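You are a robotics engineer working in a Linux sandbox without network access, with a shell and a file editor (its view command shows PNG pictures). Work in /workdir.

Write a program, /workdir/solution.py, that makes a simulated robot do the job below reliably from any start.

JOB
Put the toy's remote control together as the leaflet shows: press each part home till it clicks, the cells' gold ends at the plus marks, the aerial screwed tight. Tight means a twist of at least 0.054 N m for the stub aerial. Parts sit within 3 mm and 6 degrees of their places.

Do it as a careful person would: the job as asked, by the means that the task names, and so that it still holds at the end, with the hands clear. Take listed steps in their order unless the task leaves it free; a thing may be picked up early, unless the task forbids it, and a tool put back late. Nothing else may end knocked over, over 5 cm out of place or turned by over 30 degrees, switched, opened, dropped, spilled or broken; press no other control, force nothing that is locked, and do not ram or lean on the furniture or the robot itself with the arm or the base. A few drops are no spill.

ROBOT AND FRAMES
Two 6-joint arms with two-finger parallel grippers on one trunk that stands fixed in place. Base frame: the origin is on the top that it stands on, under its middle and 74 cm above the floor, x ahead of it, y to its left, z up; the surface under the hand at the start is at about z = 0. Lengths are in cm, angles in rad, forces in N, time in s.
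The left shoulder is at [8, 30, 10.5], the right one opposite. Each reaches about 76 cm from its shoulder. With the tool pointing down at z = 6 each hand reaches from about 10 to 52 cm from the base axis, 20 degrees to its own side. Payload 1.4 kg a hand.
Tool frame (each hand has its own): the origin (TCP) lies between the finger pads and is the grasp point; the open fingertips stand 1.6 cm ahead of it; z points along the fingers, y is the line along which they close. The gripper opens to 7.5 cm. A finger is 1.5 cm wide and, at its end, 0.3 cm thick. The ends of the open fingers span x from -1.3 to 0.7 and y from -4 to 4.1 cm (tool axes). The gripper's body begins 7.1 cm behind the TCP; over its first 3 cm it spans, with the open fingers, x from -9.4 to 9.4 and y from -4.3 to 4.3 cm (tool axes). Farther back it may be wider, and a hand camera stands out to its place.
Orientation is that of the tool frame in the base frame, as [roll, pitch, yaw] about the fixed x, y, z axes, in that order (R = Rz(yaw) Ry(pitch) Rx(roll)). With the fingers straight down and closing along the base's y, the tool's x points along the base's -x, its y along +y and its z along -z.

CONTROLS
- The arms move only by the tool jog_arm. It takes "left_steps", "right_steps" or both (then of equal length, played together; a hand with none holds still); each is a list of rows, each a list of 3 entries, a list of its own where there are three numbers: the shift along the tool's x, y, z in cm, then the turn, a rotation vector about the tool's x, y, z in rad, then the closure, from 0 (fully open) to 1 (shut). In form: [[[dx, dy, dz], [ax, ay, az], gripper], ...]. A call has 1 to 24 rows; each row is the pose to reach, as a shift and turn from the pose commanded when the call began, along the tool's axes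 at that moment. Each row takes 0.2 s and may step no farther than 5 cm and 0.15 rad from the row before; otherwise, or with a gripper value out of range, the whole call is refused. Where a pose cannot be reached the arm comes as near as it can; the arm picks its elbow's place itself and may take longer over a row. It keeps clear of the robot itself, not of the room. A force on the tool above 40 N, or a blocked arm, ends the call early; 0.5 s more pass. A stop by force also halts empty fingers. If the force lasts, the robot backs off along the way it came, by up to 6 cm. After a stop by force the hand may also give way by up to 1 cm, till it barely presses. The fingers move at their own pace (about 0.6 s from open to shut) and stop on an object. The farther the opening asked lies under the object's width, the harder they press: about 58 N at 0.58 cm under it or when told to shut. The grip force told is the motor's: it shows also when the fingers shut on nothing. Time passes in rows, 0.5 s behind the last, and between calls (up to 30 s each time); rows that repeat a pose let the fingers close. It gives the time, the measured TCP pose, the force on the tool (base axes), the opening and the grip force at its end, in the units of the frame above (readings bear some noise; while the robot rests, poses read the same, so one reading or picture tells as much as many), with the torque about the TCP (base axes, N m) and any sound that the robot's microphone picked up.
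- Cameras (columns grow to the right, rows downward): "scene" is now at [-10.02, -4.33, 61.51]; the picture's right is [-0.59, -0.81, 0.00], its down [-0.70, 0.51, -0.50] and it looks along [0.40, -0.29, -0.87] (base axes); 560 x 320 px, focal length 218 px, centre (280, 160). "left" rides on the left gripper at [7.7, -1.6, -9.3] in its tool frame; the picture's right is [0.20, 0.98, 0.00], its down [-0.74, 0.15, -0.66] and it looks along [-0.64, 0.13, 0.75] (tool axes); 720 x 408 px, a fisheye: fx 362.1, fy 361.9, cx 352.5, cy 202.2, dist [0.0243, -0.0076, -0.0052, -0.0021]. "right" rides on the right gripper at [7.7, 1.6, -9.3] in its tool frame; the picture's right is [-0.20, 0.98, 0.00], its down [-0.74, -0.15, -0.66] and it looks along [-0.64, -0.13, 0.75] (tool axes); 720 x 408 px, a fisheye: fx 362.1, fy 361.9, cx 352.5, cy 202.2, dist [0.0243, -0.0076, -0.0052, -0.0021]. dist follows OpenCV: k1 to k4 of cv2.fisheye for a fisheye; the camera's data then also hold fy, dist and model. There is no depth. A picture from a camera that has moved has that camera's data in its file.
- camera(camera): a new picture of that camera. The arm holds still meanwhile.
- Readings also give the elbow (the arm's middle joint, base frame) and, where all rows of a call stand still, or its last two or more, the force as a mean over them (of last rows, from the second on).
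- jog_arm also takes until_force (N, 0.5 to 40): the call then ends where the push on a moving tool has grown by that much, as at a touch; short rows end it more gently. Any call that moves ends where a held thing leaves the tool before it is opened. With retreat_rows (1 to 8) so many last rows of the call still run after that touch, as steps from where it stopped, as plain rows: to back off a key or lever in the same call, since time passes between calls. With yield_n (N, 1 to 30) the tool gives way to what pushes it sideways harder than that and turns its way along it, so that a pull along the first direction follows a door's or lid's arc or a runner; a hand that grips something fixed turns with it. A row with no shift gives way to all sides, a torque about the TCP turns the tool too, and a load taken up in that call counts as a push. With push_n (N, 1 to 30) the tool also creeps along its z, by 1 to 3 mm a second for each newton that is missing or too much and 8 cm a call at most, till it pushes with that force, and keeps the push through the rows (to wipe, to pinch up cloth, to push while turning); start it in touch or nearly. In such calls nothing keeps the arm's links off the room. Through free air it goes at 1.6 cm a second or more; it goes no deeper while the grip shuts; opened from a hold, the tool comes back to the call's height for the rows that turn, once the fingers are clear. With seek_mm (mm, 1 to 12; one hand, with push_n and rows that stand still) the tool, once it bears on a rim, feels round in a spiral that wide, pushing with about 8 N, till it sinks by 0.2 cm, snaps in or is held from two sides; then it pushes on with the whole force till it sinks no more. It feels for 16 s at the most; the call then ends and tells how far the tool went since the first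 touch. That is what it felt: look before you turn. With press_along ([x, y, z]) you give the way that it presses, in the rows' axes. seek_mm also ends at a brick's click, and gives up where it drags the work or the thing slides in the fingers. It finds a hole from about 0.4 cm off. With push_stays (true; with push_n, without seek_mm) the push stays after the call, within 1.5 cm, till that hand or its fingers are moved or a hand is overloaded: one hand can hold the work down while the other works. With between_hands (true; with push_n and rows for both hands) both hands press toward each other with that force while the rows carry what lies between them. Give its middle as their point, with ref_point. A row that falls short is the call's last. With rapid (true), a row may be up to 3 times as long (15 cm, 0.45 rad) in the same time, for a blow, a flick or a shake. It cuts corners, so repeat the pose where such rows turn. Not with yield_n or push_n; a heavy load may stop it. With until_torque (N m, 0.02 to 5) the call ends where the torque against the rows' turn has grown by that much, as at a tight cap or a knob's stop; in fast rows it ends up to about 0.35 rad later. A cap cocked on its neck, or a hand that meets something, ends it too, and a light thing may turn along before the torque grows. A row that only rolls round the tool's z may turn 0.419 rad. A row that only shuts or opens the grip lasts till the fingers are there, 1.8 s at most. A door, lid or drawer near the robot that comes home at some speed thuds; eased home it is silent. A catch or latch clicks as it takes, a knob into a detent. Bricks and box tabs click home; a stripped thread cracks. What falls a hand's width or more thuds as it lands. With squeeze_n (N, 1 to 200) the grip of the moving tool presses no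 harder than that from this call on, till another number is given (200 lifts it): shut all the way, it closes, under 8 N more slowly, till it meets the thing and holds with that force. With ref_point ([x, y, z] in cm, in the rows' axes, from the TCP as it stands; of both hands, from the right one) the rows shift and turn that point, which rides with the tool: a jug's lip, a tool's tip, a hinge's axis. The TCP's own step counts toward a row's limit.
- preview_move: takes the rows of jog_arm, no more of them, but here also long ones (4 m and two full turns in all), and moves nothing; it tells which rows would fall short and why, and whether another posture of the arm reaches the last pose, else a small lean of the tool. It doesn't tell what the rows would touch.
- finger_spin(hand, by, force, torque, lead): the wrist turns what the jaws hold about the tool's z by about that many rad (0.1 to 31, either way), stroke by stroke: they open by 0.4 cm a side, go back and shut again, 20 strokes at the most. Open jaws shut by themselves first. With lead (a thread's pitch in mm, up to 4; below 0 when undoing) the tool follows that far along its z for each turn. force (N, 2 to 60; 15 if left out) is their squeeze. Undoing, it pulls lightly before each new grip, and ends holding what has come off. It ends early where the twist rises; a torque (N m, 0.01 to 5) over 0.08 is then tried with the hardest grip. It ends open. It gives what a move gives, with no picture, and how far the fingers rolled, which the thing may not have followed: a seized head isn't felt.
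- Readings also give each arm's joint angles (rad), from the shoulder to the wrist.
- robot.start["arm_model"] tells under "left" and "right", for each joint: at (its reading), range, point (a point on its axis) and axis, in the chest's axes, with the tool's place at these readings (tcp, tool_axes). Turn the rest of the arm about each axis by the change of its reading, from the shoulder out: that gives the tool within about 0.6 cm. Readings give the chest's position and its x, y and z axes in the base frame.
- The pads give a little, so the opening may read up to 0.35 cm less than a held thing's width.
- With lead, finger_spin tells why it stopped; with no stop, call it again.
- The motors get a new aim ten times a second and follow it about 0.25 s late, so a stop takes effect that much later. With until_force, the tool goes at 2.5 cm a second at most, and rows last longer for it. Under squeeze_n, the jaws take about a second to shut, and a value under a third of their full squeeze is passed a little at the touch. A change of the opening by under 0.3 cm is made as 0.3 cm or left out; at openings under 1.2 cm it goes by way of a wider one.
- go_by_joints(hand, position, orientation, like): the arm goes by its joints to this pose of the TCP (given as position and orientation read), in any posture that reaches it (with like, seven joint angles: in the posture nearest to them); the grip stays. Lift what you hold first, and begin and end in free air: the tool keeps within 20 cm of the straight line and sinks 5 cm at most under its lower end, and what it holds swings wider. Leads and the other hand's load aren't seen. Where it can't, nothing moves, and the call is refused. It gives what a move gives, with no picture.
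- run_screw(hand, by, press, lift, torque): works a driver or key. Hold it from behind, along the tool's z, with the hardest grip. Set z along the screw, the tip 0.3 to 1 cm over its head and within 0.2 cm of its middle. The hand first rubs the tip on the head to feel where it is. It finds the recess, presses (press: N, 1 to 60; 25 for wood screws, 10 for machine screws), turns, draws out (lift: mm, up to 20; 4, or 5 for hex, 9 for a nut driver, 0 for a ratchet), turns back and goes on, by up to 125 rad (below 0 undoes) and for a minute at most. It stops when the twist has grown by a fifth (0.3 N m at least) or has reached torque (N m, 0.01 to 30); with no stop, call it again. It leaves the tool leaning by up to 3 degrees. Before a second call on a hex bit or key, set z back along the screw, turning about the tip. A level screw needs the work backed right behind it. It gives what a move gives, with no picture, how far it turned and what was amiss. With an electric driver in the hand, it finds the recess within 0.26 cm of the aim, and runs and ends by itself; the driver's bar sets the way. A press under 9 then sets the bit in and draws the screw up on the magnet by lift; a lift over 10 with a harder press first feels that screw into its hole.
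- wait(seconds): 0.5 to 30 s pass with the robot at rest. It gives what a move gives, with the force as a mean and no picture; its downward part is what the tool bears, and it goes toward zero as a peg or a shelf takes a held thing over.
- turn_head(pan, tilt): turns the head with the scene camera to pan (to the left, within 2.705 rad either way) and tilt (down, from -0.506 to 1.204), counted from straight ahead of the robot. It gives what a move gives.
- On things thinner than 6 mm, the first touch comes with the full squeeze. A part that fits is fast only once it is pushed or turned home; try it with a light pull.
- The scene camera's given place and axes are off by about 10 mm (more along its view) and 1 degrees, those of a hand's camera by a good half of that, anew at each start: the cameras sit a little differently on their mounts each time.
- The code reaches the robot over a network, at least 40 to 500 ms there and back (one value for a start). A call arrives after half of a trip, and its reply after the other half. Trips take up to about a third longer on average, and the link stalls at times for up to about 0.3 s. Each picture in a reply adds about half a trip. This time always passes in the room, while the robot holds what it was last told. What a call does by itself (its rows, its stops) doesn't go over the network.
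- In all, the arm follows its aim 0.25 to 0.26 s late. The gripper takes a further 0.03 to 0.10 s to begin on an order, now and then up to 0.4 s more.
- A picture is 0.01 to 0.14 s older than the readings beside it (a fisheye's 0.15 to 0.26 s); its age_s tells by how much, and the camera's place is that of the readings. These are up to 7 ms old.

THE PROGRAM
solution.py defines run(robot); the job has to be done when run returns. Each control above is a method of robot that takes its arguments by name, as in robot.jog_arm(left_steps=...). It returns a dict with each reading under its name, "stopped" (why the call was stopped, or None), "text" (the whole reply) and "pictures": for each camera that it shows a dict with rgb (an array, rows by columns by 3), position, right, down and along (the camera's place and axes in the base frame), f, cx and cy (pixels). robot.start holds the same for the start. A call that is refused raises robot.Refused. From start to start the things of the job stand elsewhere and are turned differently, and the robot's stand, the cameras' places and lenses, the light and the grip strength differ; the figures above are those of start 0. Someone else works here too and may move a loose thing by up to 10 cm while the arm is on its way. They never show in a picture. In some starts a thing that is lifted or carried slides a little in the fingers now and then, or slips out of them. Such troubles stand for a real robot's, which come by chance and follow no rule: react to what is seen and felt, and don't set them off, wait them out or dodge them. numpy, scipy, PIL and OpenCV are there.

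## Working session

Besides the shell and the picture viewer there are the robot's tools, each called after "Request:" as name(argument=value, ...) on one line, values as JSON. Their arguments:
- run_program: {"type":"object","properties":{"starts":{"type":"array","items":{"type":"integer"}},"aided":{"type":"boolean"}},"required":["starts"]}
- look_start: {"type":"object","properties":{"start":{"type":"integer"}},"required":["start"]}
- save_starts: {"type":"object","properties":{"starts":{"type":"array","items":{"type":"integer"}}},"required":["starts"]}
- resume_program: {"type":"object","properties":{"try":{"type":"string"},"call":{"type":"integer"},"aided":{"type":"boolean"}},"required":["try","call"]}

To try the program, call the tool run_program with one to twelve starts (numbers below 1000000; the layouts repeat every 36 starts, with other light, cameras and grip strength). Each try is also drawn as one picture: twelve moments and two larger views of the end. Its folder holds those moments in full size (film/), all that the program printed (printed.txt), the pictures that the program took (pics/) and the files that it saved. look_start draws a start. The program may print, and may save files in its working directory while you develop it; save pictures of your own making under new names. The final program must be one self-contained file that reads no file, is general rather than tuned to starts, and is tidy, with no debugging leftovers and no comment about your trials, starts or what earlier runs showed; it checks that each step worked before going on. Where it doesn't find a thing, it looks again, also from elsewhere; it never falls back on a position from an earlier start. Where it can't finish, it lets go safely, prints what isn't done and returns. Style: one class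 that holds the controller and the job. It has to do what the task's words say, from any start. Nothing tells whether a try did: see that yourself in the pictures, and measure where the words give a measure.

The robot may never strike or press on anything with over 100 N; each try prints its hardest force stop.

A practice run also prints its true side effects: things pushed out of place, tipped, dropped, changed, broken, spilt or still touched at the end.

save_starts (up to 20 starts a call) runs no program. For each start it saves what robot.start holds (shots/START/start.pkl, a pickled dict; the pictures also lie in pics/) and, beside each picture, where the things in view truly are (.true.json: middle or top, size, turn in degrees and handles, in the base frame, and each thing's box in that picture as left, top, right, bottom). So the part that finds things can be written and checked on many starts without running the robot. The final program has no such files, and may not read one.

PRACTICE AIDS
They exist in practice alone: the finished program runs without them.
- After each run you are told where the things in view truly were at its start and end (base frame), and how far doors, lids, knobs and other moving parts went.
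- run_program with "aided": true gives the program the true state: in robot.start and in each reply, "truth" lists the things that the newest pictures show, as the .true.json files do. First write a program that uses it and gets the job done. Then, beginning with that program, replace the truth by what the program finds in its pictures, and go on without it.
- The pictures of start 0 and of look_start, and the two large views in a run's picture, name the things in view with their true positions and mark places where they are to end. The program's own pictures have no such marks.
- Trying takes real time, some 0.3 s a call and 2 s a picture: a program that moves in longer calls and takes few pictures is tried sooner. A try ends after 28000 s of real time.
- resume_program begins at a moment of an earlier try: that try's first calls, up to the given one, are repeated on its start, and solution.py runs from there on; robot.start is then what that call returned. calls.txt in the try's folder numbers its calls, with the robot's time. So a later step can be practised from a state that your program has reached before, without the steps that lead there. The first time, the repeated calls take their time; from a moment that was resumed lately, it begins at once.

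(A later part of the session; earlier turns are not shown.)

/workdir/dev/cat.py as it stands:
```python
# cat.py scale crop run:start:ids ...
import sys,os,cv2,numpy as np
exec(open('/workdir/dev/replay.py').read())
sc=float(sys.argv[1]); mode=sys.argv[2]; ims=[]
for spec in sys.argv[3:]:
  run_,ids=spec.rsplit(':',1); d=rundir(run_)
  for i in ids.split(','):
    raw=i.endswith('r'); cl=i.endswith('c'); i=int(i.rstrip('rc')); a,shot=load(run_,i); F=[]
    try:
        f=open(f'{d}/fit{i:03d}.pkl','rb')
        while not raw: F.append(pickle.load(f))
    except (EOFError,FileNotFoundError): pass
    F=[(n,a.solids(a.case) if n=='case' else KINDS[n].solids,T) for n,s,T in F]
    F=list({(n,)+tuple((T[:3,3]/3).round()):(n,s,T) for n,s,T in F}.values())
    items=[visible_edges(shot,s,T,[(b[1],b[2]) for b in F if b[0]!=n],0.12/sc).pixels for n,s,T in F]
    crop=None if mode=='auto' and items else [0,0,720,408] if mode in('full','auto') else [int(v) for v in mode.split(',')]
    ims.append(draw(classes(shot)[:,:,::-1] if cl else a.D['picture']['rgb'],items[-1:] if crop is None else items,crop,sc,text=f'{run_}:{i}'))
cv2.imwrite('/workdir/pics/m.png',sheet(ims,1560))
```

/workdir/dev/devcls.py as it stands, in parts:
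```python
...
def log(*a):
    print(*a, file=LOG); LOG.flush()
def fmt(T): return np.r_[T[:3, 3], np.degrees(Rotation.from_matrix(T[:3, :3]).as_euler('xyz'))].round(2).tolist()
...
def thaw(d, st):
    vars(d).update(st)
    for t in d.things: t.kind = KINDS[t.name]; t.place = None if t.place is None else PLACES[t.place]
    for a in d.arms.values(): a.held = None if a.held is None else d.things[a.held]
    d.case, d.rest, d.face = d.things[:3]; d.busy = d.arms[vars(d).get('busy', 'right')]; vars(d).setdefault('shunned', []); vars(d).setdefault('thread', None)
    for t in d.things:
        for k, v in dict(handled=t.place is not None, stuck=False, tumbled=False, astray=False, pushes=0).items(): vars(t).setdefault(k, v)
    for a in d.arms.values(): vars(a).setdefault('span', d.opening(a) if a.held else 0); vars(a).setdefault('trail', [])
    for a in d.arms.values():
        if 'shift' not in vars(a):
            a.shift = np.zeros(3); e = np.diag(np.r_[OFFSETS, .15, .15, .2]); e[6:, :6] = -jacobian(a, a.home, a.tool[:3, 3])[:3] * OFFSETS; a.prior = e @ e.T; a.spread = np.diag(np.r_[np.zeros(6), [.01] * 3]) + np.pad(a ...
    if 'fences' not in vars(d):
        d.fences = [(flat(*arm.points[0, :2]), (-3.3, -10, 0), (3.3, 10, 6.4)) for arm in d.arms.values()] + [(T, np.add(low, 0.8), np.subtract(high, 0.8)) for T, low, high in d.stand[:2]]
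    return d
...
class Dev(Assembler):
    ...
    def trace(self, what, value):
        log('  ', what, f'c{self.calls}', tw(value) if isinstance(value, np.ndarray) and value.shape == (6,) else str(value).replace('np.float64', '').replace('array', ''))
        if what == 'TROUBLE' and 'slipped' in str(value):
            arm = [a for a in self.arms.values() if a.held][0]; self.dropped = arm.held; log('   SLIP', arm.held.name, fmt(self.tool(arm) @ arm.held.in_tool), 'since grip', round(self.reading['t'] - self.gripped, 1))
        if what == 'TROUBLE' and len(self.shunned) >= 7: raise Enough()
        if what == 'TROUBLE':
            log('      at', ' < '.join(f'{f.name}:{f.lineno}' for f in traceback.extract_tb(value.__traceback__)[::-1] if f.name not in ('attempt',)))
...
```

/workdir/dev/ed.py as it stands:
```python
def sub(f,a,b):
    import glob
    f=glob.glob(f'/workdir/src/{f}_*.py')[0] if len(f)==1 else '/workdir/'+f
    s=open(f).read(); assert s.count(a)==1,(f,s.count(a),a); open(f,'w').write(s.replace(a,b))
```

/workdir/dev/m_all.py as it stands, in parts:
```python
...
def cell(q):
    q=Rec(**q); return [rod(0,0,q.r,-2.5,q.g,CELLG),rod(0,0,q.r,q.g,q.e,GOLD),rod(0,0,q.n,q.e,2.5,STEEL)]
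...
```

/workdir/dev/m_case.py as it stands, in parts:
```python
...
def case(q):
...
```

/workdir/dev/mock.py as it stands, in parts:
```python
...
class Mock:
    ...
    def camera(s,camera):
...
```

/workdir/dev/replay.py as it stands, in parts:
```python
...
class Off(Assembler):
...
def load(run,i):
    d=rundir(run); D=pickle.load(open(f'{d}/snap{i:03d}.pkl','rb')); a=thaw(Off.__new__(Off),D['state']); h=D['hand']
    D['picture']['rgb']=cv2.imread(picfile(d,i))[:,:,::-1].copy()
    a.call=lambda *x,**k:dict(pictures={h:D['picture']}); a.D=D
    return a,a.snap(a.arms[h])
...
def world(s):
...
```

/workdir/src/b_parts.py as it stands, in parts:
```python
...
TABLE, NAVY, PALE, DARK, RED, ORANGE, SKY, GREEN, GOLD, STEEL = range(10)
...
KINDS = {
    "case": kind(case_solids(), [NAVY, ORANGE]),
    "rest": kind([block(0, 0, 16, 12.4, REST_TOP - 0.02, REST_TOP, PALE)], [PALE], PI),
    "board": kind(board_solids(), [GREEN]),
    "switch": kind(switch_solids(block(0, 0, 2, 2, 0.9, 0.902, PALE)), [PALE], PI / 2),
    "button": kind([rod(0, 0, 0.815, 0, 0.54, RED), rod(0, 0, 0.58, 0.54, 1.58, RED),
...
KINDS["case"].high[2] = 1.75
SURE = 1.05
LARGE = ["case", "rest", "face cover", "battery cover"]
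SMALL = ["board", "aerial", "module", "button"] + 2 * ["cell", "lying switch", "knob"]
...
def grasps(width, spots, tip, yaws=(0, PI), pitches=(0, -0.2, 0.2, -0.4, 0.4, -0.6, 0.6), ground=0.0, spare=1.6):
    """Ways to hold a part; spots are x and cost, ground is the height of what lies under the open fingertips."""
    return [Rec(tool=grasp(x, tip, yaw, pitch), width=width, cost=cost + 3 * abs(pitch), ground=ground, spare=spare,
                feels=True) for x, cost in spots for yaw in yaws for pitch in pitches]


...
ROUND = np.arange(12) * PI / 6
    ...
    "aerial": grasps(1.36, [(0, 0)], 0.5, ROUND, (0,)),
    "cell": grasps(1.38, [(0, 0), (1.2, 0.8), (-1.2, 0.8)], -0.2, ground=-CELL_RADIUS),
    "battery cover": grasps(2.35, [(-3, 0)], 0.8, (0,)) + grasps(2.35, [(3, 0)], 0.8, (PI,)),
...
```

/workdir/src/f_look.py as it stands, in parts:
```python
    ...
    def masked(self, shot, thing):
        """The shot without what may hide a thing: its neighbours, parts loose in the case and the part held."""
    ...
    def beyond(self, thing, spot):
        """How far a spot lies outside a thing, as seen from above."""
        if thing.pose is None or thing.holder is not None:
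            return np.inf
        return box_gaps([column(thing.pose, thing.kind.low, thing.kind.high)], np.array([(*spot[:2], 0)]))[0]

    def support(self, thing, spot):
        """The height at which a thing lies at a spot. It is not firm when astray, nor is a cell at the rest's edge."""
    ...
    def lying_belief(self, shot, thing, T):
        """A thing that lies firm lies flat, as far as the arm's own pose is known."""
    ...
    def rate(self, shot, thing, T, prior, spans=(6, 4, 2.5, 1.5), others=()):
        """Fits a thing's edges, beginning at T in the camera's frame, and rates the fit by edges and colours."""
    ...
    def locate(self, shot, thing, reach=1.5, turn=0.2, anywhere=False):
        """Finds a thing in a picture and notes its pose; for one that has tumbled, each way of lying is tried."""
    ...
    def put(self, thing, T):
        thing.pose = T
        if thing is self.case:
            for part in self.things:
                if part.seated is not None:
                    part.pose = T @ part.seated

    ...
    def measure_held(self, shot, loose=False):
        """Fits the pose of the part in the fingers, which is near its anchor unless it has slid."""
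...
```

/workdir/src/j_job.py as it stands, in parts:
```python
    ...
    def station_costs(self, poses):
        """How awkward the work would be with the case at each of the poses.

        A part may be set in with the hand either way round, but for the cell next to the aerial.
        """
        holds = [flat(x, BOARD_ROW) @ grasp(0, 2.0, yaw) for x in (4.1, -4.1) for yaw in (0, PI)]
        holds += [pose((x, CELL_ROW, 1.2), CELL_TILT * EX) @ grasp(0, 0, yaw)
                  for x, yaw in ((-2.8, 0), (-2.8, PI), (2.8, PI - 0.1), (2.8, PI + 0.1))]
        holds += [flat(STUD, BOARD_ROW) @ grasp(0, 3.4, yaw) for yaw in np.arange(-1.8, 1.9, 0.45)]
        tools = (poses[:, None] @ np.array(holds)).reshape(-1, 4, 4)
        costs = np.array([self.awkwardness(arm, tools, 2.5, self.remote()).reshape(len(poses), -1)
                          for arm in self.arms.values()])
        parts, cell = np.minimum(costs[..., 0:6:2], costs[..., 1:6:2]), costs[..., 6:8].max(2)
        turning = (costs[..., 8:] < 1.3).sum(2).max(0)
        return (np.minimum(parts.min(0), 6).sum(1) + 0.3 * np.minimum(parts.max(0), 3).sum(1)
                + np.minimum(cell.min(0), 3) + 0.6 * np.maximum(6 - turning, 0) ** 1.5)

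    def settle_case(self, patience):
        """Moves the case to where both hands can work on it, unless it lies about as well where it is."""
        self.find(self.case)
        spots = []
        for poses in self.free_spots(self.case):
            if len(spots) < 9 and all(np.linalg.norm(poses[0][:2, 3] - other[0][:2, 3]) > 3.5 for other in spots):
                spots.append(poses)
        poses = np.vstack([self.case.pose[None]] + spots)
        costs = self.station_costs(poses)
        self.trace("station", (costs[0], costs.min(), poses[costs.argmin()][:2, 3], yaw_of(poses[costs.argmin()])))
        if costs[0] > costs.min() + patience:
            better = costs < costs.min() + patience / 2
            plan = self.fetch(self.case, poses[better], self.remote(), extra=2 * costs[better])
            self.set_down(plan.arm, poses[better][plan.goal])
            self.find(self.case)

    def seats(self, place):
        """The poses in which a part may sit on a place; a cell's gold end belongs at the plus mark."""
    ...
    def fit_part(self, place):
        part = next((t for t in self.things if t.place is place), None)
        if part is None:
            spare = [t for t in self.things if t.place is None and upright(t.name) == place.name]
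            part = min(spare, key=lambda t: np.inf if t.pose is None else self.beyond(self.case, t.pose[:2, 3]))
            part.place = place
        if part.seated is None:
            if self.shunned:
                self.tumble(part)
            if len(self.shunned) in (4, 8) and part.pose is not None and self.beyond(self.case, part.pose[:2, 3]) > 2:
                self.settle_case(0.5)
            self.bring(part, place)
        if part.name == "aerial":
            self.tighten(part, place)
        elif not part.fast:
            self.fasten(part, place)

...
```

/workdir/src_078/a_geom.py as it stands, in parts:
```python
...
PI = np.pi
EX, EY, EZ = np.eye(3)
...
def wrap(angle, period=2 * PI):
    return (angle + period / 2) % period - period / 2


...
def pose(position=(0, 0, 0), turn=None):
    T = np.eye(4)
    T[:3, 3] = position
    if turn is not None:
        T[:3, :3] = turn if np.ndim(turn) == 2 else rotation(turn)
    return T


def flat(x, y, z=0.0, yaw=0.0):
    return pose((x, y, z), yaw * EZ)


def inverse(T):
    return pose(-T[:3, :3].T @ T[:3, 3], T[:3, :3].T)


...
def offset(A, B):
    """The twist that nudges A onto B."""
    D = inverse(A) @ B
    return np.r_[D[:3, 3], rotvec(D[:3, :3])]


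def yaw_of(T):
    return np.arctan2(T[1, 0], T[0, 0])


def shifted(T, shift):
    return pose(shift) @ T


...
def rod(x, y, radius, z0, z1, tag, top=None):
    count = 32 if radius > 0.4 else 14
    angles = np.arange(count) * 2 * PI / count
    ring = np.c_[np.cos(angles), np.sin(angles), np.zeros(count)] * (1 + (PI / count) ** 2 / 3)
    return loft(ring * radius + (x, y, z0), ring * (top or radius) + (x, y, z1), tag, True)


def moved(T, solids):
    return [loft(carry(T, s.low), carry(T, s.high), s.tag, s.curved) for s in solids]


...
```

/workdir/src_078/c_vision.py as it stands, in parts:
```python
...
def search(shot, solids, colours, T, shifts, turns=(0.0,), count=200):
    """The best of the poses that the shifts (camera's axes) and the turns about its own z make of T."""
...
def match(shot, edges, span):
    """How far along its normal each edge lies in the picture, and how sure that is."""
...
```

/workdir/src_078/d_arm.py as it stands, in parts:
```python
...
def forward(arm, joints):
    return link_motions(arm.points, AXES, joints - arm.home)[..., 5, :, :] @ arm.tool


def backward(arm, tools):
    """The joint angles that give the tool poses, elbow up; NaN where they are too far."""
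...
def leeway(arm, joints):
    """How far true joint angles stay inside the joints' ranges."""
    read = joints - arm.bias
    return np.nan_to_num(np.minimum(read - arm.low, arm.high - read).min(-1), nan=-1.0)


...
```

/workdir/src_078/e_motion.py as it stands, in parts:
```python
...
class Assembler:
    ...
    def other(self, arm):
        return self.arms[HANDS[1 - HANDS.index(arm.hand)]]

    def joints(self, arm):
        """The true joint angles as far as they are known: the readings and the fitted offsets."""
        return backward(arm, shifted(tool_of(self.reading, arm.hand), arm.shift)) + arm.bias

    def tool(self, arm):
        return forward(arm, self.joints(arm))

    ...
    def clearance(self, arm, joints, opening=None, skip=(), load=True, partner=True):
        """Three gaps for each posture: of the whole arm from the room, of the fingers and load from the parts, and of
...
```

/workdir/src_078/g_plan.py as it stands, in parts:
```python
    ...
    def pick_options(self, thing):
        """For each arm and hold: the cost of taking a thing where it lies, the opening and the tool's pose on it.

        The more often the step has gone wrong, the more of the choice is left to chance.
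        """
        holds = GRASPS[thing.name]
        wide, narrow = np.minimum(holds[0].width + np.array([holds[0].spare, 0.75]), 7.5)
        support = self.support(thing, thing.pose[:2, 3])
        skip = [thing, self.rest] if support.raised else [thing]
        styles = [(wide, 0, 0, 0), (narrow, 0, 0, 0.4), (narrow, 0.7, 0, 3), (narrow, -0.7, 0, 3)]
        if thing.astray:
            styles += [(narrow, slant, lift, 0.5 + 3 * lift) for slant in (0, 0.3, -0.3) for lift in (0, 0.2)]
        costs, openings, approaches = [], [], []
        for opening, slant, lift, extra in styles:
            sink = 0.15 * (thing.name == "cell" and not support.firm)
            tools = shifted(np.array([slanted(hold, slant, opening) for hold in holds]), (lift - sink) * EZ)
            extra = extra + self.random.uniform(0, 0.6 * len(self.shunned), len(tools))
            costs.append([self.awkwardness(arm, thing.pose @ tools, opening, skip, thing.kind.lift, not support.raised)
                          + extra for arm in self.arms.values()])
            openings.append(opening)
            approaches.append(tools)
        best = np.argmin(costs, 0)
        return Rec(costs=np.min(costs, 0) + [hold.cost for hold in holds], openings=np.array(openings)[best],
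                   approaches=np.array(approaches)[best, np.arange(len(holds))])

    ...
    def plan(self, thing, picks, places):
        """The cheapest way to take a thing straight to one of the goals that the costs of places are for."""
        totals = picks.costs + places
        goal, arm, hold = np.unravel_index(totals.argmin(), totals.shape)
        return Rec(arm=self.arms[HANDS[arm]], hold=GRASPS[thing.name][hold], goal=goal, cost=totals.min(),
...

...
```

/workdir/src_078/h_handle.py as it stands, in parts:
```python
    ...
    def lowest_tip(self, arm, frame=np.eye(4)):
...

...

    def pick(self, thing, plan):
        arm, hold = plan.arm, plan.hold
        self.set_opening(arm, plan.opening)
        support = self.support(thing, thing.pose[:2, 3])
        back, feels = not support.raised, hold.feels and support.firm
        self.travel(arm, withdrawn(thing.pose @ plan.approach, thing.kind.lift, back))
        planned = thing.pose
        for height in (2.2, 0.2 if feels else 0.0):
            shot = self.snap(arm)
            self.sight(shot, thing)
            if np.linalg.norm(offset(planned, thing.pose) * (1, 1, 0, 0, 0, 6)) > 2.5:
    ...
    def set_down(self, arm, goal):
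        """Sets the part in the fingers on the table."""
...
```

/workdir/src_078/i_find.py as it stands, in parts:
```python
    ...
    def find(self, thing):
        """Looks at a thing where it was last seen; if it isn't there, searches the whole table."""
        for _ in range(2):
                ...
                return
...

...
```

```bash
cd /workdir && python dev/cat.py 0.7 full 80:208:993 80:208:1010 80:211:804 80:211:819 2>&1 | tail -3; awk '/STEP 15/,/STEP 16/' runs/080_start211/log.txt | grep -v "^      at\|   miss\| held \|press c" | cut -c1-190 | head -32
```

```text
                                                                           ~~~~^^^^^^^^
  File "<string>", line 16, in load
FileNotFoundError: [Errno 2] No such file or directory: '/workdir/runs/080_start208/snap993.pkl'
STEP 15 cell CHECKPOINT 795
 loc 798 r cell q0.75 s0.70 n108 [36.0, -0.73, 0.65, 0.01, 0.52, -1.07] e0.3 0.2s
   plan c798 ('cell', 'left', (0.6046755881326532), (0.0), None)
 loc 802 l cell q0.76 s0.75 n140 [35.98, -1.23, 0.69, 0.1, 0.99, -1.41] e0.3 0.2s
 loc 804 l cell q0.61 s0.68 n122 [35.86, -1.2, 0.78, -0.1, 0.33, -1.47] e0.3 0.2s
   touch c807 20.02 1.46 0.55 -179.15 11.82 -146.51 F 1.6 0.0 3.3 o 2.95
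   floor c807 0.5215861978104659
 loc 804 l cell None 0.3s
   TROUBLE c807 the cell is not where it was
 loc 810 l case q0.64 s0.44 n844 [18.94, 8.99, 0.1, -0.09, 0.83, -35.11] e0.3 1.7s
 loc 813 r cell q0.72 s0.73 n110 [35.9, -0.55, 0.81, -0.04, 0.76, -1.03] e0.5 0.3s
   plan c813 ('cell', 'left', (1.9564696716870416), (0.0), None)
 loc 817 l cell q0.78 s0.76 n141 [35.99, -1.2, 0.8, 0.11, 0.79, -1.39] e0.2 0.2s
 loc 820 l cell q0.56 s0.62 n124 [35.99, -0.95, 0.82, -0.06, -0.51, -1.64] e0.1 0.5s
   touch c822 19.59 1.53 1.04 -179.56 12.41 -146.51 F 0.8 -1.2 4.5 o 2.95
   floor c822 0.5710010287193832
 loc 820 l cell None 0.3s
   TROUBLE c822 the cell is not where it was
 loc 825 l case q0.65 s0.44 n869 [19.01, 9.0, 0.12, -0.07, 0.6, -35.13] e0.2 1.7s
 loc 828 r cell q0.77 s0.72 n112 [36.05, -0.47, 0.75, -0.04, 0.81, -1.21] e0.5 0.2s
   plan c828 ('cell', 'right', (0.7573871235392272), (0.0), ([24., -4.]))
 loc 831 r cell q0.77 s0.81 n137 [35.97, -0.88, 1.0, -0.01, 1.66, -2.04] e0.2 0.2s
 loc 836 r cell q0.68 s0.78 n135 [35.82, -0.79, 1.12, 0.06, 1.94, -1.37] e0.4 0.2s
   touch c841 19.36 1.74 0.89 -179.76 -1.52 -146.16 F 0.2 1.1 3.2 o 2.12
   floor c841 0.36612612335388883
 loc 836 r cell q0.63 s0.74 n125 [35.64, -0.75, 1.42, 0.24, 3.23, -1.55] e0.5 0.1s
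   grip c846 1.26 51.6 [-0.7, -0.5, 0.8]
   hold c846 [0.02, -0.12, -0.14] [0.0, -0.3, 0.0]
   touch c851 11.56 -7.64 0.82 -0.06 0.72 -174.9 F -0.5 0.1 3.0 o 1.26
 loc 856 r cell q0.88 s0.62 n115 [24.17, -3.81, 0.53, 0.02, -0.24, 148.37] e0.2 0.1s
   plan c856 ('cell', 'right', (1.203658068197836), (0.0), None)
 loc 859 r cell q0.83 s0.81 n141 [24.0, -4.18, 0.41, 0.01, -0.83, 148.49] e0.2 0.2s
```

```bash
cd /workdir && awk '/STEP 7/,/STEP 8/' runs/080_start215/log.txt | grep -v "^      at\| held \|truth" | cut -c1-170 | tail -42
```

```text
   hold c213 [-0.03, -0.05, -0.02] [-0.1, 0.1, -0.0]
   touch c217 3.43 -14.91 1.22 -59.03 0.2 115.78 F -0.5 -0.7 2.2 o 1.9
 loc 224 r switch q0.85 s0.74 n213 [23.9, -4.0, 0.21, -0.31, -0.51, 89.9] e0.2 0.1s
   plan c224 ('switch', 'left', (0.0), (0.0), None)
 loc 228 l switch q0.93 s0.75 n254 [23.64, -4.07, 0.23, -0.22, -0.05, 89.71] e0.4 0.1s
 loc 231 l switch q0.91 s0.70 n289 [23.67, -4.1, 0.27, -0.43, -0.18, 89.82] e0.4 0.1s
   touch c234 1.6 -15.78 -0.04 179.66 0.37 -154.25 F 0.5 -0.8 2.9 o 3.6
   floor c234 -0.15688001022089804
 loc 231 l switch q0.92 s0.69 n289 [23.75, -4.09, 0.15, -0.65, -0.15, 89.7] e0.3 0.0s
   grip c240 1.9 51.5 [-1.0, -0.4, 0.5]
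   hold c240 [0.04, 0.1, 0.12] [0.4, -0.2, -0.1]
 loc 243 l case q0.91 s0.73 n1337 [29.13, 10.67, 0.01, -0.42, 0.12, -26.48] e0.1 0.1s
   miss c243 [-0.02, -0.12, 0.58] [-0.2, -0.7, 0.8]
 loc 245 l case q0.86 s0.73 n1256 [29.16, 10.74, -0.03, -0.63, 0.36, -26.17] e0.1 0.1s
   miss c245 [-0.03, 0.0, 0.22] [-0.5, -0.5, 0.1]
 loc 247 l case q0.87 s0.74 n1222 [29.14, 10.73, -0.04, -0.57, 0.24, -26.14] e0.1 0.1s
   miss c247 [0.0, -0.06, 0.07] [0.3, -0.1, -1.1]
   touch c249 -4.22 1.15 1.79 -0.05 0.28 89.88 F -0.1 -0.4 4.5 o 1.9
 loc 250 l case q0.87 s0.75 n1202 [29.14, 10.7, -0.05, -0.53, 0.21, -26.22] e0.0 0.1s
   miss c250 [0.02, 0.12, 0.46] [-0.4, 0.5, 0.3]
   TAP c250 -4.22 1.17 1.82 -0.42 0.51 90.28 F -0.1 -0.4 4.5 o 1.9
   touch c252 -4.11 1.1 1.49 -0.07 0.11 90.29 F 0.9 -0.3 4.5 o 1.9
 loc 253 l case q0.88 s0.74 n1220 [29.1, 10.65, -0.04, -0.54, 0.15, -26.36] e0.1 0.1s
   miss c253 [0.01, 0.0, 0.15] [-0.0, 0.5, 0.2]
   TAP c253 -4.1 1.16 1.51 -0.01 0.45 90.24 F 0.9 -0.3 4.5 o 1.9
   press c254 -4.08 1.18 1.43 -0.01 0.28 90.24 F -0.2 -1.1 12.6 o 1.9
   press c255 -4.1 1.16 1.52 -0.01 0.39 90.24 F 0.9 0.6 3.7 o 1.9
   !! c256 None ['heard: snap']
   press c256 -4.12 1.19 1.31 -0.01 0.28 90.24 F -0.2 -0.6 13.1 o 1.9
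   press c257 -4.1 1.17 1.41 -0.13 0.45 90.24 F 1.4 -1.3 4.1 o 1.9
 loc 260 l case None 1.3s
   TROUBLE c260 the case is not where it was
 loc 263 l case None 1.4s
 loc 265 l case None 1.1s
 loc 268 r case None 0.5s
 loc 271 l case None 1.3s
 loc 275 l case None 0.4s
 loc 277 r face cover q0.84 s0.68 n355 [24.2, -15.34, 0.0, 1.15, 0.08, -53.86] e0.2 0.1s
 loc 277 r case q0.56 s0.57 n576 [21.91, 19.79, 0.24, 1.62, 0.27, -59.28] e0.3 1.0s
 loc 279 l case q0.82 s0.61 n1690 [22.3, 19.83, 0.48, 4.43, 0.58, -59.64] e0.1 0.5s
DONE switch calls 80 cpu 15 t 448 [([-4.06, 0.96, 3.3], [1.8, 4.7], 90, 8), ([4.13, 0.96, 3.3], [1.8, 4.7], 0, 8)]
STEP 8 button CHECKPOINT 279
```

```bash
cd /workdir && export OMP_NUM_THREADS=1 && sed -n '1084,1094p' runs/080_start208/calls.txt | cut -c1-150; python - <<'E'
import re,glob,numpy as np,collections
D=collections.defaultdict(list)
for f in glob.glob('runs/0[67][18]_start*/log.txt')+glob.glob('runs/080_start*/log.txt'):
    name=None;L=open(f).read().split('\n')
    for i,l in enumerate(L):
        m=re.match(r"   plan c\d+ \('([a-z ]+)'",l)
        if m: name=m.group(1)
        m=re.match(r'   floor c\d+ (\S+)',l)
        if m:
            q=re.search(r' q([\d.]+)',L[i+1]); D[name].append((float(m.group(1)),float(q.group(1)) if q else np.nan))
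for k,v in D.items():
    v=np.array(v); print(k,len(v),np.percentile(v[:,0],[5,25,50,75,95]).round(2),np.nanpercentile(v[:,1],[5,25,50]).round(2),np.isnan(v[:,1]).sum())
E
```

```text
1084 1655.0 s jog_arm
1085 1656.0 s jog_arm
1086 1657.0 s jog_arm
1087 1658.3 s jog_arm
1088 1661.2 s jog_arm
1089 1682.8 s jog_arm
1090 1704.1 s jog_arm
1091 1725.0 s jog_arm
1092 1725.8 s jog_arm
1093 1728.1 s jog_arm
1094 1729.5 s jog_arm
case 23 [-0.16 -0.09 -0.06 -0.03  0.02] [0.64 0.8  0.84] 0
board 26 [-0.05 -0.01  0.03  0.07  0.13] [0.82 0.84 0.88] 0
switch 49 [-0.23 -0.16 -0.11 -0.08 -0.05] [0.81 0.85 0.88] 0
button 26 [-0.24 -0.08 -0.04  0.04  0.18] [0.8  0.84 0.88] 0
module 31 [-0.07 -0.03  0.    0.02  0.16] [0.84 0.93 0.94] 0
face cover 33 [-0.19 -0.1  -0.07 -0.04 -0.01] [0.74 0.77 0.79] 0
knob 50 [0.02 0.1  0.15 0.2  0.32] [0.87 0.91 0.92] 0
aerial 28 [-0.48 -0.36 -0.3  -0.25 -0.22] [0.77 0.8  0.84] 0
cell 89 [0.25 0.38 0.47 0.52 0.64] [0.48 0.58 0.62] 3
battery cover 30 [-0.1  -0.03  0.01  0.05  0.22] [0.77 0.84 0.9 ] 0
```

```bash
cd /workdir && export OMP_NUM_THREADS=1 && python -c "
import json;print([t for t in json.load(open('shots/0/pics/000_scene.true.json'))['things'] if 'cell' in t['name']][:1])"; cat > dev/t2.py <<'E'
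exec(open('/workdir/dev/replay.py').read())
import re
C=[]
for d in sorted(glob.glob('/workdir/runs/080_start*')):
    L=open(d+'/log.txt').read().split('\n')
    for i,l in enumerate(L):
        m=re.match(r'   floor c\d+ (\S+)',l)
        if m and ' cell q' in L[i-2] and ' cell ' in L[i+1]:
            k=int(L[i-2].split()[1]); z=float(re.search(r'\[(.*?)\]',L[i-2]).group(1).split(',')[2]); C.append(('80:'+d[-3:],k,z+float(m.group(1))))
print(len(C))
S=[]
for run,k,fl in C[::2]:
    a,shot=load(run,k); c=[t for t in a.things if t.name=='cell' and t.place is not None and t.seated is None][0]
    a.locate(shot,c); shot.floor=fl; S.append((a,shot,c,c.pose.copy()))
for r1,r2,h,mid in ((.68,.695,2.5,.86),(.66,.675,2.5,.86),(.64,.655,2.5,.86),(.66,.675,2.42,.86),(.66,.675,2.35,.86),(.68,.695,2.35,.86),(.68,.695,2.25,.8),(.70,.71,2.35,.8),(.70,.71,2.5,.86),(.72,.73,2.5,.86)):
    sol=moved(pose(turn=PI/2*EY),[rod(0,0,r1,-h,mid,GREEN),rod(0,0,r2,mid,h,GOLD)]); Q=[]
    for a,shot,c,p in S:
        c.kind=Rec(**dict(vars(KINDS['cell']),solids=sol)); v=a.masked(shot,c); T=inverse(shot.camera)@p
        r=a.rate(v,c,T,a.lying_belief(v,c,T)); fl=v.floor; v.floor=None; r2_=a.rate(v,c,T,a.lying_belief(v,c,T))
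        Q.append((r.quality,r.score,r2_.quality,fl-(shot.camera@r2_.pose)[2,3]))
    print(r1,r2,h,mid,np.mean(Q,0).round(2))
E
python dev/t2.py
```

```text
[{'name': 'battery cell', 'centre': [19.0, 7.9, 0.7], 'size': [5.0, 1.4, 1.4], 'yaw': 19.0, 'tilt': 0, 'foot_top_z': [0.0, 1.4], 'box': [174, 208, 190, 222]}]
42
0.68 0.695 2.5 0.86 [0.59 0.67 0.83 0.49]
0.66 0.675 2.5 0.86 [0.73 0.68 0.84 0.33]
0.64 0.655 2.5 0.86 [0.8  0.66 0.82 0.17]
0.66 0.675 2.42 0.86 [0.8  0.68 0.8  0.13]
0.66 0.675 2.35 0.86 [0.74 0.66 0.76 0.04]
0.68 0.695 2.35 0.86 [0.63 0.66 0.7  0.25]
0.68 0.695 2.25 0.8 [0.58 0.64 0.67 0.33]
0.7 0.71 2.35 0.8 [0.56 0.66 0.64 0.43]
0.7 0.71 2.5 0.86 [0.5  0.65 0.76 0.63]
0.72 0.73 2.5 0.86 [0.43 0.62 0.69 0.78]
```

```bash
cd /workdir && export OMP_NUM_THREADS=1 && cat > dev/t3.py <<'E'
exec(open('/workdir/dev/replay.py').read())
import re
C=[]
for d in sorted(glob.glob('/workdir/runs/080_start*')):
    L=open(d+'/log.txt').read().split('\n'); step=''
    for i,l in enumerate(L):
        if l.startswith('STEP'): step=l
        if 'cell' in step and l.startswith('   TAP'):
            k=int(l.split()[1][1:]); tr=eval(L[i+1].split('truth')[1]); x=float(l.split()[2]); t=min(tr,key=lambda t:abs(t[0][0]-x))
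            C.append(('80:'+d[-3:],k,t[0]))
old=KINDS['cell']
R=[]
for run,k,t in C:
    row=[]
    for r1,r2,h,mid in ((.68,.695,2.5,.86),(.655,.67,2.42,.83)):
        a,shot=load(run,k); c=shot.arm.held; sol=moved(pose(turn=PI/2*EY),[rod(0,0,r1,-h,mid,GREEN),rod(0,0,r2,mid,h,GOLD)])
        c.kind=Rec(**dict(vars(old),solids=sol)); a.locate(shot,a.case); r=a.measure_held(shot); P=inverse(a.case.pose)@shot.camera@r.pose
        way=np.sign((inverse(a.case.pose)@a.tool(shot.arm))[0,0])
        row+=[r.quality,(P[0,3]-t[0])*way,P[1,3]-t[1],P[2,3]-t[2]]
    R.append(row)
print(np.mean(R,0).round(2),np.std(R,0).round(2),len(R))
E
python dev/t3.py
```

```text
[ 0.61 -0.12  0.01 -0.17  0.53 -0.11 -0.01 -0.16] [0.1  0.08 0.05 0.07 0.09 0.08 0.05 0.08] 24
```

```bash
cd /workdir && export OMP_NUM_THREADS=1 && cat > dev/t4.py <<'E'
exec(open('/workdir/dev/replay.py').read())
import re,collections
D=collections.defaultdict(list)
for d in sorted(glob.glob('/workdir/runs/080_start*'))[:7]:
    L=open(d+'/log.txt').read().split('\n')
    for i,l in enumerate(L):
        m=re.match(r'   floor c\d+ (\S+)',l)
        if m and ' q' in L[i-2] and ' q' in L[i+1]:
            k=int(L[i-2].split()[1]); name=re.match(r' loc \d+ . (.*?) q',L[i-2]).group(1)
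            v=lambda l:np.array(eval(re.search(r'\[.*?\]',l).group(0))); p,q=v(L[i-2]),v(L[i+1]); fl=p[2]+float(m.group(1))
            S=pickle.load(open(f'{d}/snap{k:03d}.pkl','rb')); a=thaw(Off.__new__(Off),S['state']); arm=a.arms[S['hand']]; cam=(a.tool(arm)@arm.mount)[:3,3]
            s=p[:3]-cam; z=p[:3]+s*(fl-p[2])/s[2]; e=q[:3]-z; R=a.tool(arm)[:3,:3]
            D[name].append(np.r_[e@R[:,0],e@R[:,1],e[2],wrap(q[5]-p[5],360)])
for k,v in D.items(): print(k,len(v),np.mean(v,0).round(2),np.std(v,0).round(2))
E
python dev/t4.py
```

```text
case 6 [ 0.02 -0.    0.04  0.03] [0.01 0.   0.01 0.04]
board 7 [-0.   -0.   -0.01  0.  ] [0.01 0.   0.02 0.01]
switch 14 [ 0.01 -0.    0.03  0.01] [0.01 0.01 0.01 0.19]
button 7 [ 0.   -0.    0.01  2.75] [0.   0.01 0.01 3.08]
module 9 [ 0.   -0.    0.    0.01] [0.01 0.01 0.02 0.07]
face cover 11 [0.02 0.01 0.03 0.04] [0.02 0.02 0.03 0.06]
knob 15 [-0.    0.   -0.01  0.83] [ 0.01  0.    0.01 13.74]
aerial 7 [ 0.02 -0.    0.03 -3.95] [0.01 0.01 0.01 7.68]
cell 24 [-0.03  0.   -0.07 -0.17] [0.02 0.02 0.02 0.51]
battery cover 9 [-0.    0.   -0.    0.01] [0.06 0.01 0.04 0.11]
```

```bash
cd /workdir && for f in runs/080_start*/log.txt runs/078_start*/log.txt; do awk '/^STEP/{s=$3} s=="cell" && /TAP/{print prev} {prev=$0}' $f; done | sed 's/.*c[0-9]* \[\([^]]*\)\].*/\1/' | awk -F, '{print $3}' | sort -n | tr '\n' ' '; grep -n "floor" src/*.py dev/devcls.py dev/mock.py 2>/dev/null| cut -c1-150
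```

```text
 0.14  0.22  0.22  0.24  0.25  0.26  0.28  0.28  0.29  0.3  0.3  0.32  0.33  0.33  0.34  0.34  0.34  0.35  0.35  0.36  0.36  0.37  0.37  0.37  0.37  0.37  0.38  0.39  0.39  0.4  0.4  0.41  0.41  0.41  0.42  0.42  0.42  0.43  0.43  0.44  0.44  0.45  0.46  0.46  0.55  0.7  0.87  0.88  0.88  0.9  0.91  0.91  0.91  0.95 src/f_look.py:19:        """A new picture; its floor is set to the height of the thing in view once the fingers have felt that."""
src/f_look.py:22:        shot.arm, shot.joints, shot.floor = arm, self.joints(arm) - arm.bias, None
src/f_look.py:68:        height = world[2, 3] if thing.astray else support.height if shot.floor is None else shot.floor
src/f_look.py:74:        if shot.floor is not None:
src/f_look.py:251:        if result.quality > 0.55 and support.firm and not thing.tumbled and shot.floor is None and arm.held is None:
src/h_handle.py:81:            shot.floor = self.lowest_tip(arm) - hold.ground
src/h_handle.py:82:            self.trace("floor", shot.floor - thing.pose[2, 3])
src/h_handle.py:83:            if shot.floor > thing.pose[2, 3] + 1.1:
```

```bash
cd /workdir && export OMP_NUM_THREADS=1 && python - <<'E'
exec(open('dev/ed.py').read())
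sub('f','''        """A new picture; its floor is set to the height of the thing in view once the fingers have felt that."""
''','''        """A new picture, with the hand's own fingers masked."""
''')
sub('f','shot.arm, shot.joints, shot.floor = arm, self.joints(arm) - arm.bias, None','shot.arm, shot.joints = arm, self.joints(arm) - arm.bias')
sub('f','''        height = world[2, 3] if thing.astray else support.height if shot.floor is None else shot.floor
        level = flat(*world[:2, 3], height, yaw_of(world))
''','''        level = flat(*world[:2, 3], world[2, 3] if thing.astray else support.height, yaw_of(world))
''')
sub('f','''        if shot.floor is not None:
            J[2], own[2] = 0, 0.02
''','')
sub('f','''        if result.quality > 0.55 and support.firm and not thing.tumbled and shot.floor is None and arm.held is None:
''','''        level = support.firm and not thing.tumbled and (arm.caution or seen[2, 2] > np.cos(LEVEL))
        if result.quality > 0.55 and level and arm.held is None:
''')
sub('h','''            shot.floor = self.lowest_tip(arm) - hold.ground
            self.trace("floor", shot.floor - thing.pose[2, 3])
            if shot.floor > thing.pose[2, 3] + 1.1:
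                raise RuntimeError(f"the fingers met something beside the {thing.name}")
            self.sight(shot, thing)
''','''            higher = self.lowest_tip(arm) - hold.ground - thing.pose[2, 3]
            self.trace("floor", higher)
            if higher > 1.1:
                raise RuntimeError(f"the fingers met something beside the {thing.name}")
            sight = thing.pose[:3, 3] - shot.camera[:3, 3]
            self.put(thing, shifted(thing.pose, sight * higher / min(sight[2], -3)))
''')
sub('h','''    def pick(self, thing, plan):
''','''    def pick(self, thing, plan):
        """Takes a thing. A touch on the ground beside it tells how far along the line of sight it lies."""
''')
sub('b','''"cell": grasps(1.38, [(0, 0), (1.2, 0.8), (-1.2, 0.8)], -0.2, ground''','''"cell": grasps(1.38, [(0, 0), (1.2, 0.8), (-1.2, 0.8)], -0.25, ground''')
sub('g','sink = 0.15 * (thing.name','sink = 0.1 * (thing.name')
sub('b','SURE = 1.05\n','SURE, LEVEL = 1.05, 0.05\n')
E
grep -n "GRASPS\[name\] = " -A3 src/b_parts.py | head; grep -n "station\b\|self.thread" src/*.py | cut -c1-140
```

```text
192:    GRASPS[name] = [Rec(tool=across @ grasp(0, tip, yaw, lean * np.cos(yaw)), width=width, ground=0.0,
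193-                        cost=abs(lean - 0.6) / 2 + 9 * (lean > 0.6) * (lean - 0.6), spare=1.6, feels=tip < 0.4)
194-                    for yaw in (0, PI) for lean in (0.7, 0.6, 0.5, 0.4, 0.2, 0, -0.2, -0.4, -0.6)]
195-
src/e_motion.py:23:        self.shunned, self.busy, self.thread = [], self.arms["right"], None
src/h_handle.py:401:        thread = self.thread
src/h_handle.py:428:                most = max(most, self.twist(arm) - np.median(self.thread.twists))
src/j_job.py:30:        self.trace("station", (costs[0], costs.min(), poses[costs.argmin()][:2, 3], yaw_of(poses[costs.argmin()])))
src/j_job.py:135:        if self.thread is None:
src/j_job.py:136:            self.thread = Rec(left=THREAD - 0.6, twists=[])
```

```bash
cd /workdir && export OMP_NUM_THREADS=1 && python - <<'E'
exec(open('dev/ed.py').read())
sub('e','self.shunned, self.busy, self.thread = [], self.arms["right"], None','self.shunned, self.busy, self.station, self.thread = [], self.arms["right"], None, None')
sub('j','''        return (np.minimum(parts.min(0), 6).sum(1) + 0.3 * np.minimum(parts.max(0), 3).sum(1)
                + np.minimum(cell.min(0), 3) + 0.6 * np.maximum(6 - turning, 0) ** 1.5)
''','''        if self.thread is not None:
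            parts, turning = parts[..., 2:], 6
        return (np.minimum(parts.min(0), 6).sum(1) + 0.3 * np.minimum(parts.max(0), 3).sum(1)
                + np.minimum(cell.min(0), 3) + 0.6 * np.maximum(6 - turning, 0) ** 1.5)
''')
sub('j','''        """Moves the case to where both hands can work on it, unless it lies about as well where it is."""
        self.find(self.case)
        spots = []
''','''        """Moves the case to where both hands can work on it, unless it lies level and about as well where it is."""
        self.find(self.case)
        self.station, spots = self.case.pose, []
''')
sub('j','''        costs = self.station_costs(poses)
''','''        costs = self.station_costs(poses) + 6 * (poses[:, 2, 2] < np.cos(LEVEL))
''')
sub('j','''            self.set_down(plan.arm, poses[better][plan.goal])
            self.find(self.case)
''','''            self.set_down(plan.arm, poses[better][plan.goal])
            self.find(self.case)
            self.station = self.case.pose
''')
sub('j','''            if len(self.shunned) in (4, 8) and part.pose is not None and self.beyond(self.case, part.pose[:2, 3]) > 2:
                self.settle_case(0.5)
''','''            displaced = np.linalg.norm(offset(self.station, self.case.pose)[:2]) > 3
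            clear = not part.handled or part.pose is not None and self.beyond(self.case, part.pose[:2, 3]) > 2
            if clear and (displaced or len(self.shunned) in (4, 8)):
                self.settle_case(1.5 if displaced else 0.5)
''')
s=open('dev/devcls.py').read()
s=s.replace("vars(d).setdefault('thread', None)","vars(d).setdefault('thread', None); vars(d).setdefault('station', d.case.pose)")
open('dev/devcls.py','w').write(s)
E
cat > dev/t5.py <<'E'
exec(open('/workdir/dev/replay.py').read())
import time
a,shot=load('80:208',1080); arm=shot.arm; c=[t for t in a.things if t.name=='cell' and t.place is not None and t.seated is None][0]
print(np.degrees(a.joints(arm)).round(),np.degrees(a.joints(a.other(arm))).round(), a.tool(a.other(arm))[:3,3])
print([ (fmt(b[0])[:2],b[1],b[2]) for b in a.room[:2]])
print(a.clearance(arm,a.joints(arm)[None]))
for yaw in ROUND:
    g=shifted(flat(24,0,0.69,yaw)@inverse(inverse(a.tool(arm))@shifted(c.pose,2.2*EZ)),4.5*EZ); j=backward(arm,g)
    if leeway(arm,j)>0.03:
        t=time.time(); p=a.way(arm,j); print(round(yaw,1),np.degrees(j).round(),np.round(a.clearance(arm,j[None]),1).T,None if p is None else len(p),round(time.time()-t,1))
E
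python dev/t5.py; python dev/cat.py 0.6 full 80:208:1069 80:208:1073 80:208:1078
```

```text
[ 36.  -5. 138.  67.  99. -23.] [50. 22. 91. 73. 90. -0.] [24.96 -7.39  7.45]
[([48.0, 6.0], (0, -21, -9), (19, 21, 6)), ([48.0, 6.0], (2.5, -21, -9), (16, 21, 27))]
(array([3.14]), array([1.41]), array([3.14]))
0.0 [-83.  10. 115.  52.  67.  98.] [[-2.6  4.2  6.5]] 57 8.0
0.5 [-81.  27.  92.  70.  69.  67.] [[-2.3  3.2  7.2]] None 11.9
1.0 [-76.  43.  67.  87.  74.  41.] [[-6.2  1.9  9.8]] None 11.1
3.1 [-45.  43.  68.  87. 106. -43.] [[-6.   3.1 14.6]] 44 3.7
3.7 [-39.  27.  93.  69. 112. -68.] [[-3.9  3.6 20.2]] 40 1.5
4.2 [-38.   9. 116.  51. 113. -99.] [[-4.4  4.5 18.3]] 38 0.6
```

View /workdir/runs/080_start208/film.png

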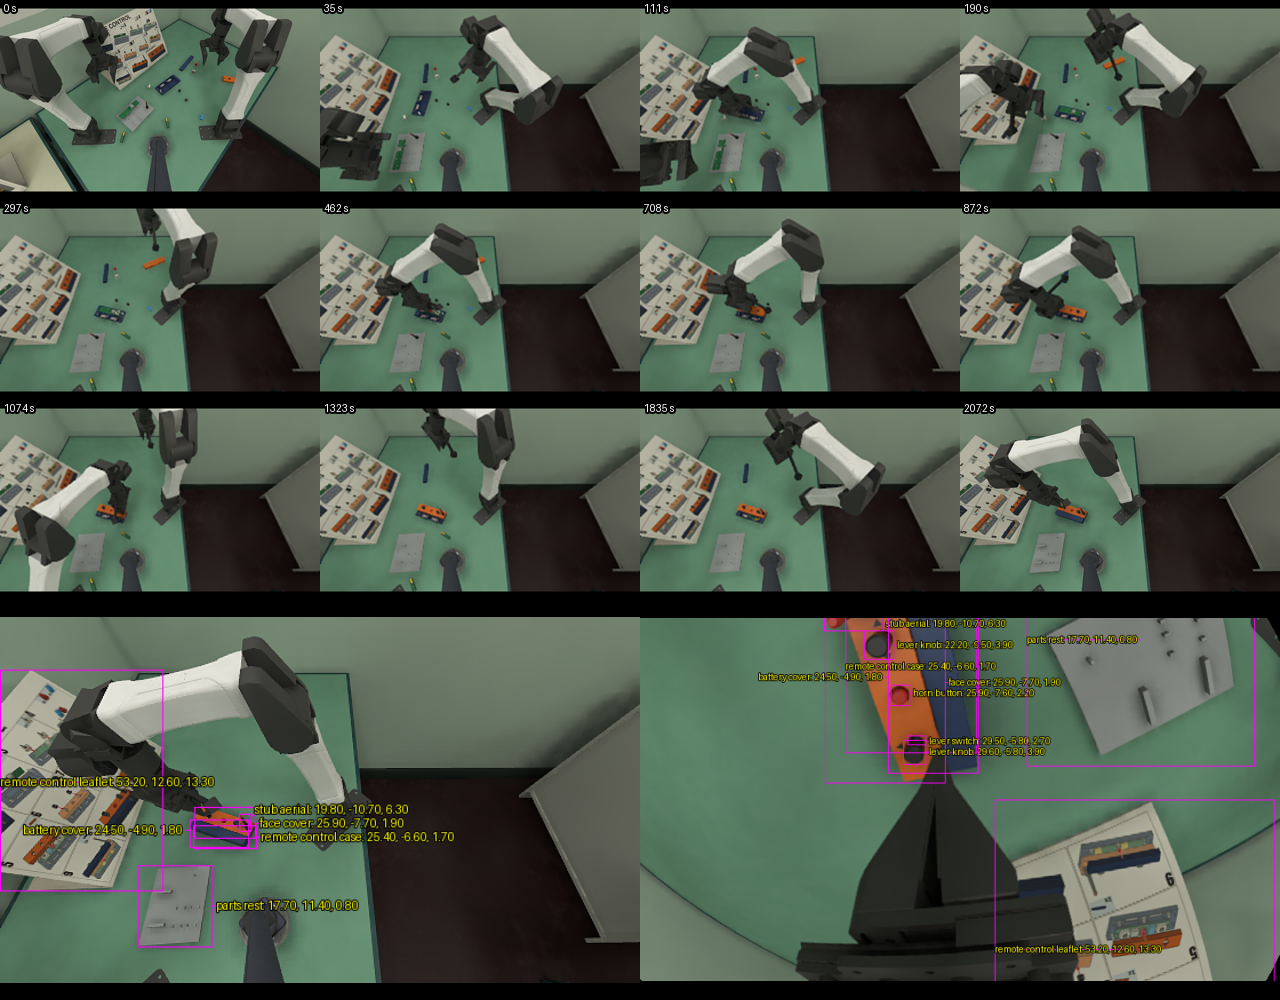

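```bash
cd /workdir && export OMP_NUM_THREADS=1 && cat > dev/t5.py <<'E'
exec(open('/workdir/dev/replay.py').read())
import time
def setj(a,arm,j):
    T=shifted(forward(arm,j-arm.bias),-arm.shift); a.reading[arm.hand+'_position']=T[:3,3].tolist(); a.reading[arm.hand+'_orientation']=Rotation.from_matrix(T[:3,:3]).as_euler('xyz').tolist()
for k in (1047,1080,1109):
  a,shot=load('80:208',k); arm=shot.arm; c=[t for t in a.things if t.name=='cell' and t.place is not None and t.seated is None][0]
  c.in_tool=inverse(a.tool(arm))@shifted(c.pose,2.2*EZ); arm.held=c; c.holder='left'; a.reading['left_opening']=1.3
  setj(a,arm,backward(arm,shifted(a.tool(arm),2.3*EZ)))
  setj(a,a.other(arm),np.array([0,-0.7,2.1,1,PI/2,0]))
  print(k,np.degrees(a.joints(arm)).round(),np.round(a.clearance(arm,a.joints(arm)[None]),1).T)
  for yaw in ROUND[::2]:
    g=shifted(flat(24,0,0.69,yaw)@inverse(c.in_tool),4.5*EZ); j=backward(arm,g)
    if leeway(arm,j)>0.03:
        t=time.time(); p=a.way(arm,j); print('  ',round(yaw,1),np.degrees(j).round(),np.round(a.clearance(arm,j[None]),1).T,None if p is None else (len(p),np.round(np.min(a.clearance(arm,p),1),1)),round(time.time()-t,1))
  if k==1080:
    for sw,be,wr in ((-0.7,2.1,1.0),(-0.3,1.7,1.0),(0,1.6,1.0),(-0.7,2.1,1.5),(-0.9,2.3,1.5),(-0.5,2.2,1.4),(-1,1.5,1.5),(-1,2,1.5)):
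        P=np.array([(y,sw,be,wr,PI/2,0) for y in np.arange(-1.4,1,0.2)]); print(sw,be,wr,np.round(np.min(a.clearance(arm,P),1),1),leeway(arm,P).min().round(2),forward(arm,P[7])[:3,3])
print(arm.low,arm.high)
E
python dev/t5.py
```

```text
1047 [-144.  -11.  136.   70.   73.   47.] [[5.4 4.5 2.8]]
   0.0 [-83.  10. 115.  52.  67.  98.] [[3.8 3.2 6.6]] None 17.9
   1.0 [-76.  43.  67.  87.  74.  42.] [[-0.9  1.7  9.9]] None 17.8
   3.1 [-45.  43.  67.  87. 106. -42.] [[ 5.5  3.2 14.5]] None 22.1
   4.2 [-38.  10. 116.  51. 113. -99.] [[ 6.   3.  18.5]] (51, array([1.5, 3. , 2.6])) 21.3
1080 [ 36.  -7. 135.  74.  99. -23.] [[3.1 4.2 3.1]]
   0.0 [-83.  10. 115.  52.  67.  98.] [[3.7 3.2 6.5]] (57, array([1.5, 3.2, 1.5])) 16.7
   1.0 [-76.  43.  67.  87.  74.  41.] [[-0.8  1.7  9.8]] None 21.4
   3.1 [-45.  43.  68.  87. 106. -43.] [[ 5.5  3.2 14.6]] None 20.2
   4.2 [-38.   9. 116.  51. 113. -99.] [[ 5.9  3.  18.3]] (48, array([2.9, 3. , 3.1])) 8.7
-0.7 2.1 1.0 [0.8 7.1 5.9] 0.57 [27.92 30.15 20.19]
-0.3 1.7 1.0 [-2.   6.9  4. ] 0.57 [37.13 30.15 25.22]
0 1.6 1.0 [-5.7  7.9  5. ] 0.57 [42.11 30.15 19.44]
-0.7 2.1 1.5 [0.8 7.2 1.1] 0.07 [16.42 30.15 16.5 ]
-0.9 2.3 1.5 [-4.1  3.  -4.1] 0.07 [12.74 30.15 12.71]
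-0.5 2.2 1.4 [0.4 4.4 0.4] 0.17 [17.84 30.15 12.38]
-1 1.5 1.5 [-13.   18.5   8.6] 0.07 [13.1  30.15 35.25]
-1 2 1.5 [-5.1 11.1  3.3] 0.07 [14.84 30.15 21.28]
1109 [ 48. -19. 138.  69.  97. -42.] [[3.9 4.1 3.9]]
   0.0 [-74.  10. 110.  56.  79. 107.] [[6.4 3.1 9.9]] None 24.6
   1.0 [-71.  31.  82.  75.  81.  49.] [[ 1.7  3.  13.2]] None 25.1
   2.1 [-60.  41.  66.  85.  90.  -0.] [[ 5.   2.8 10. ]] None 24.1
   3.1 [-50.  31.  82.  75.  99. -49.] [[ 5.8  3.1 18.7]] None 23.8
   4.2 [ -47.   10.  110.   56.  101. -107.] [[ 7.4  3.  18.9]] None 22.6
[-2.58 -1.54  0.03 -1.54  0.03 -2.06] [3.02 2.06 3.05 1.54 3.11 2.06]
```

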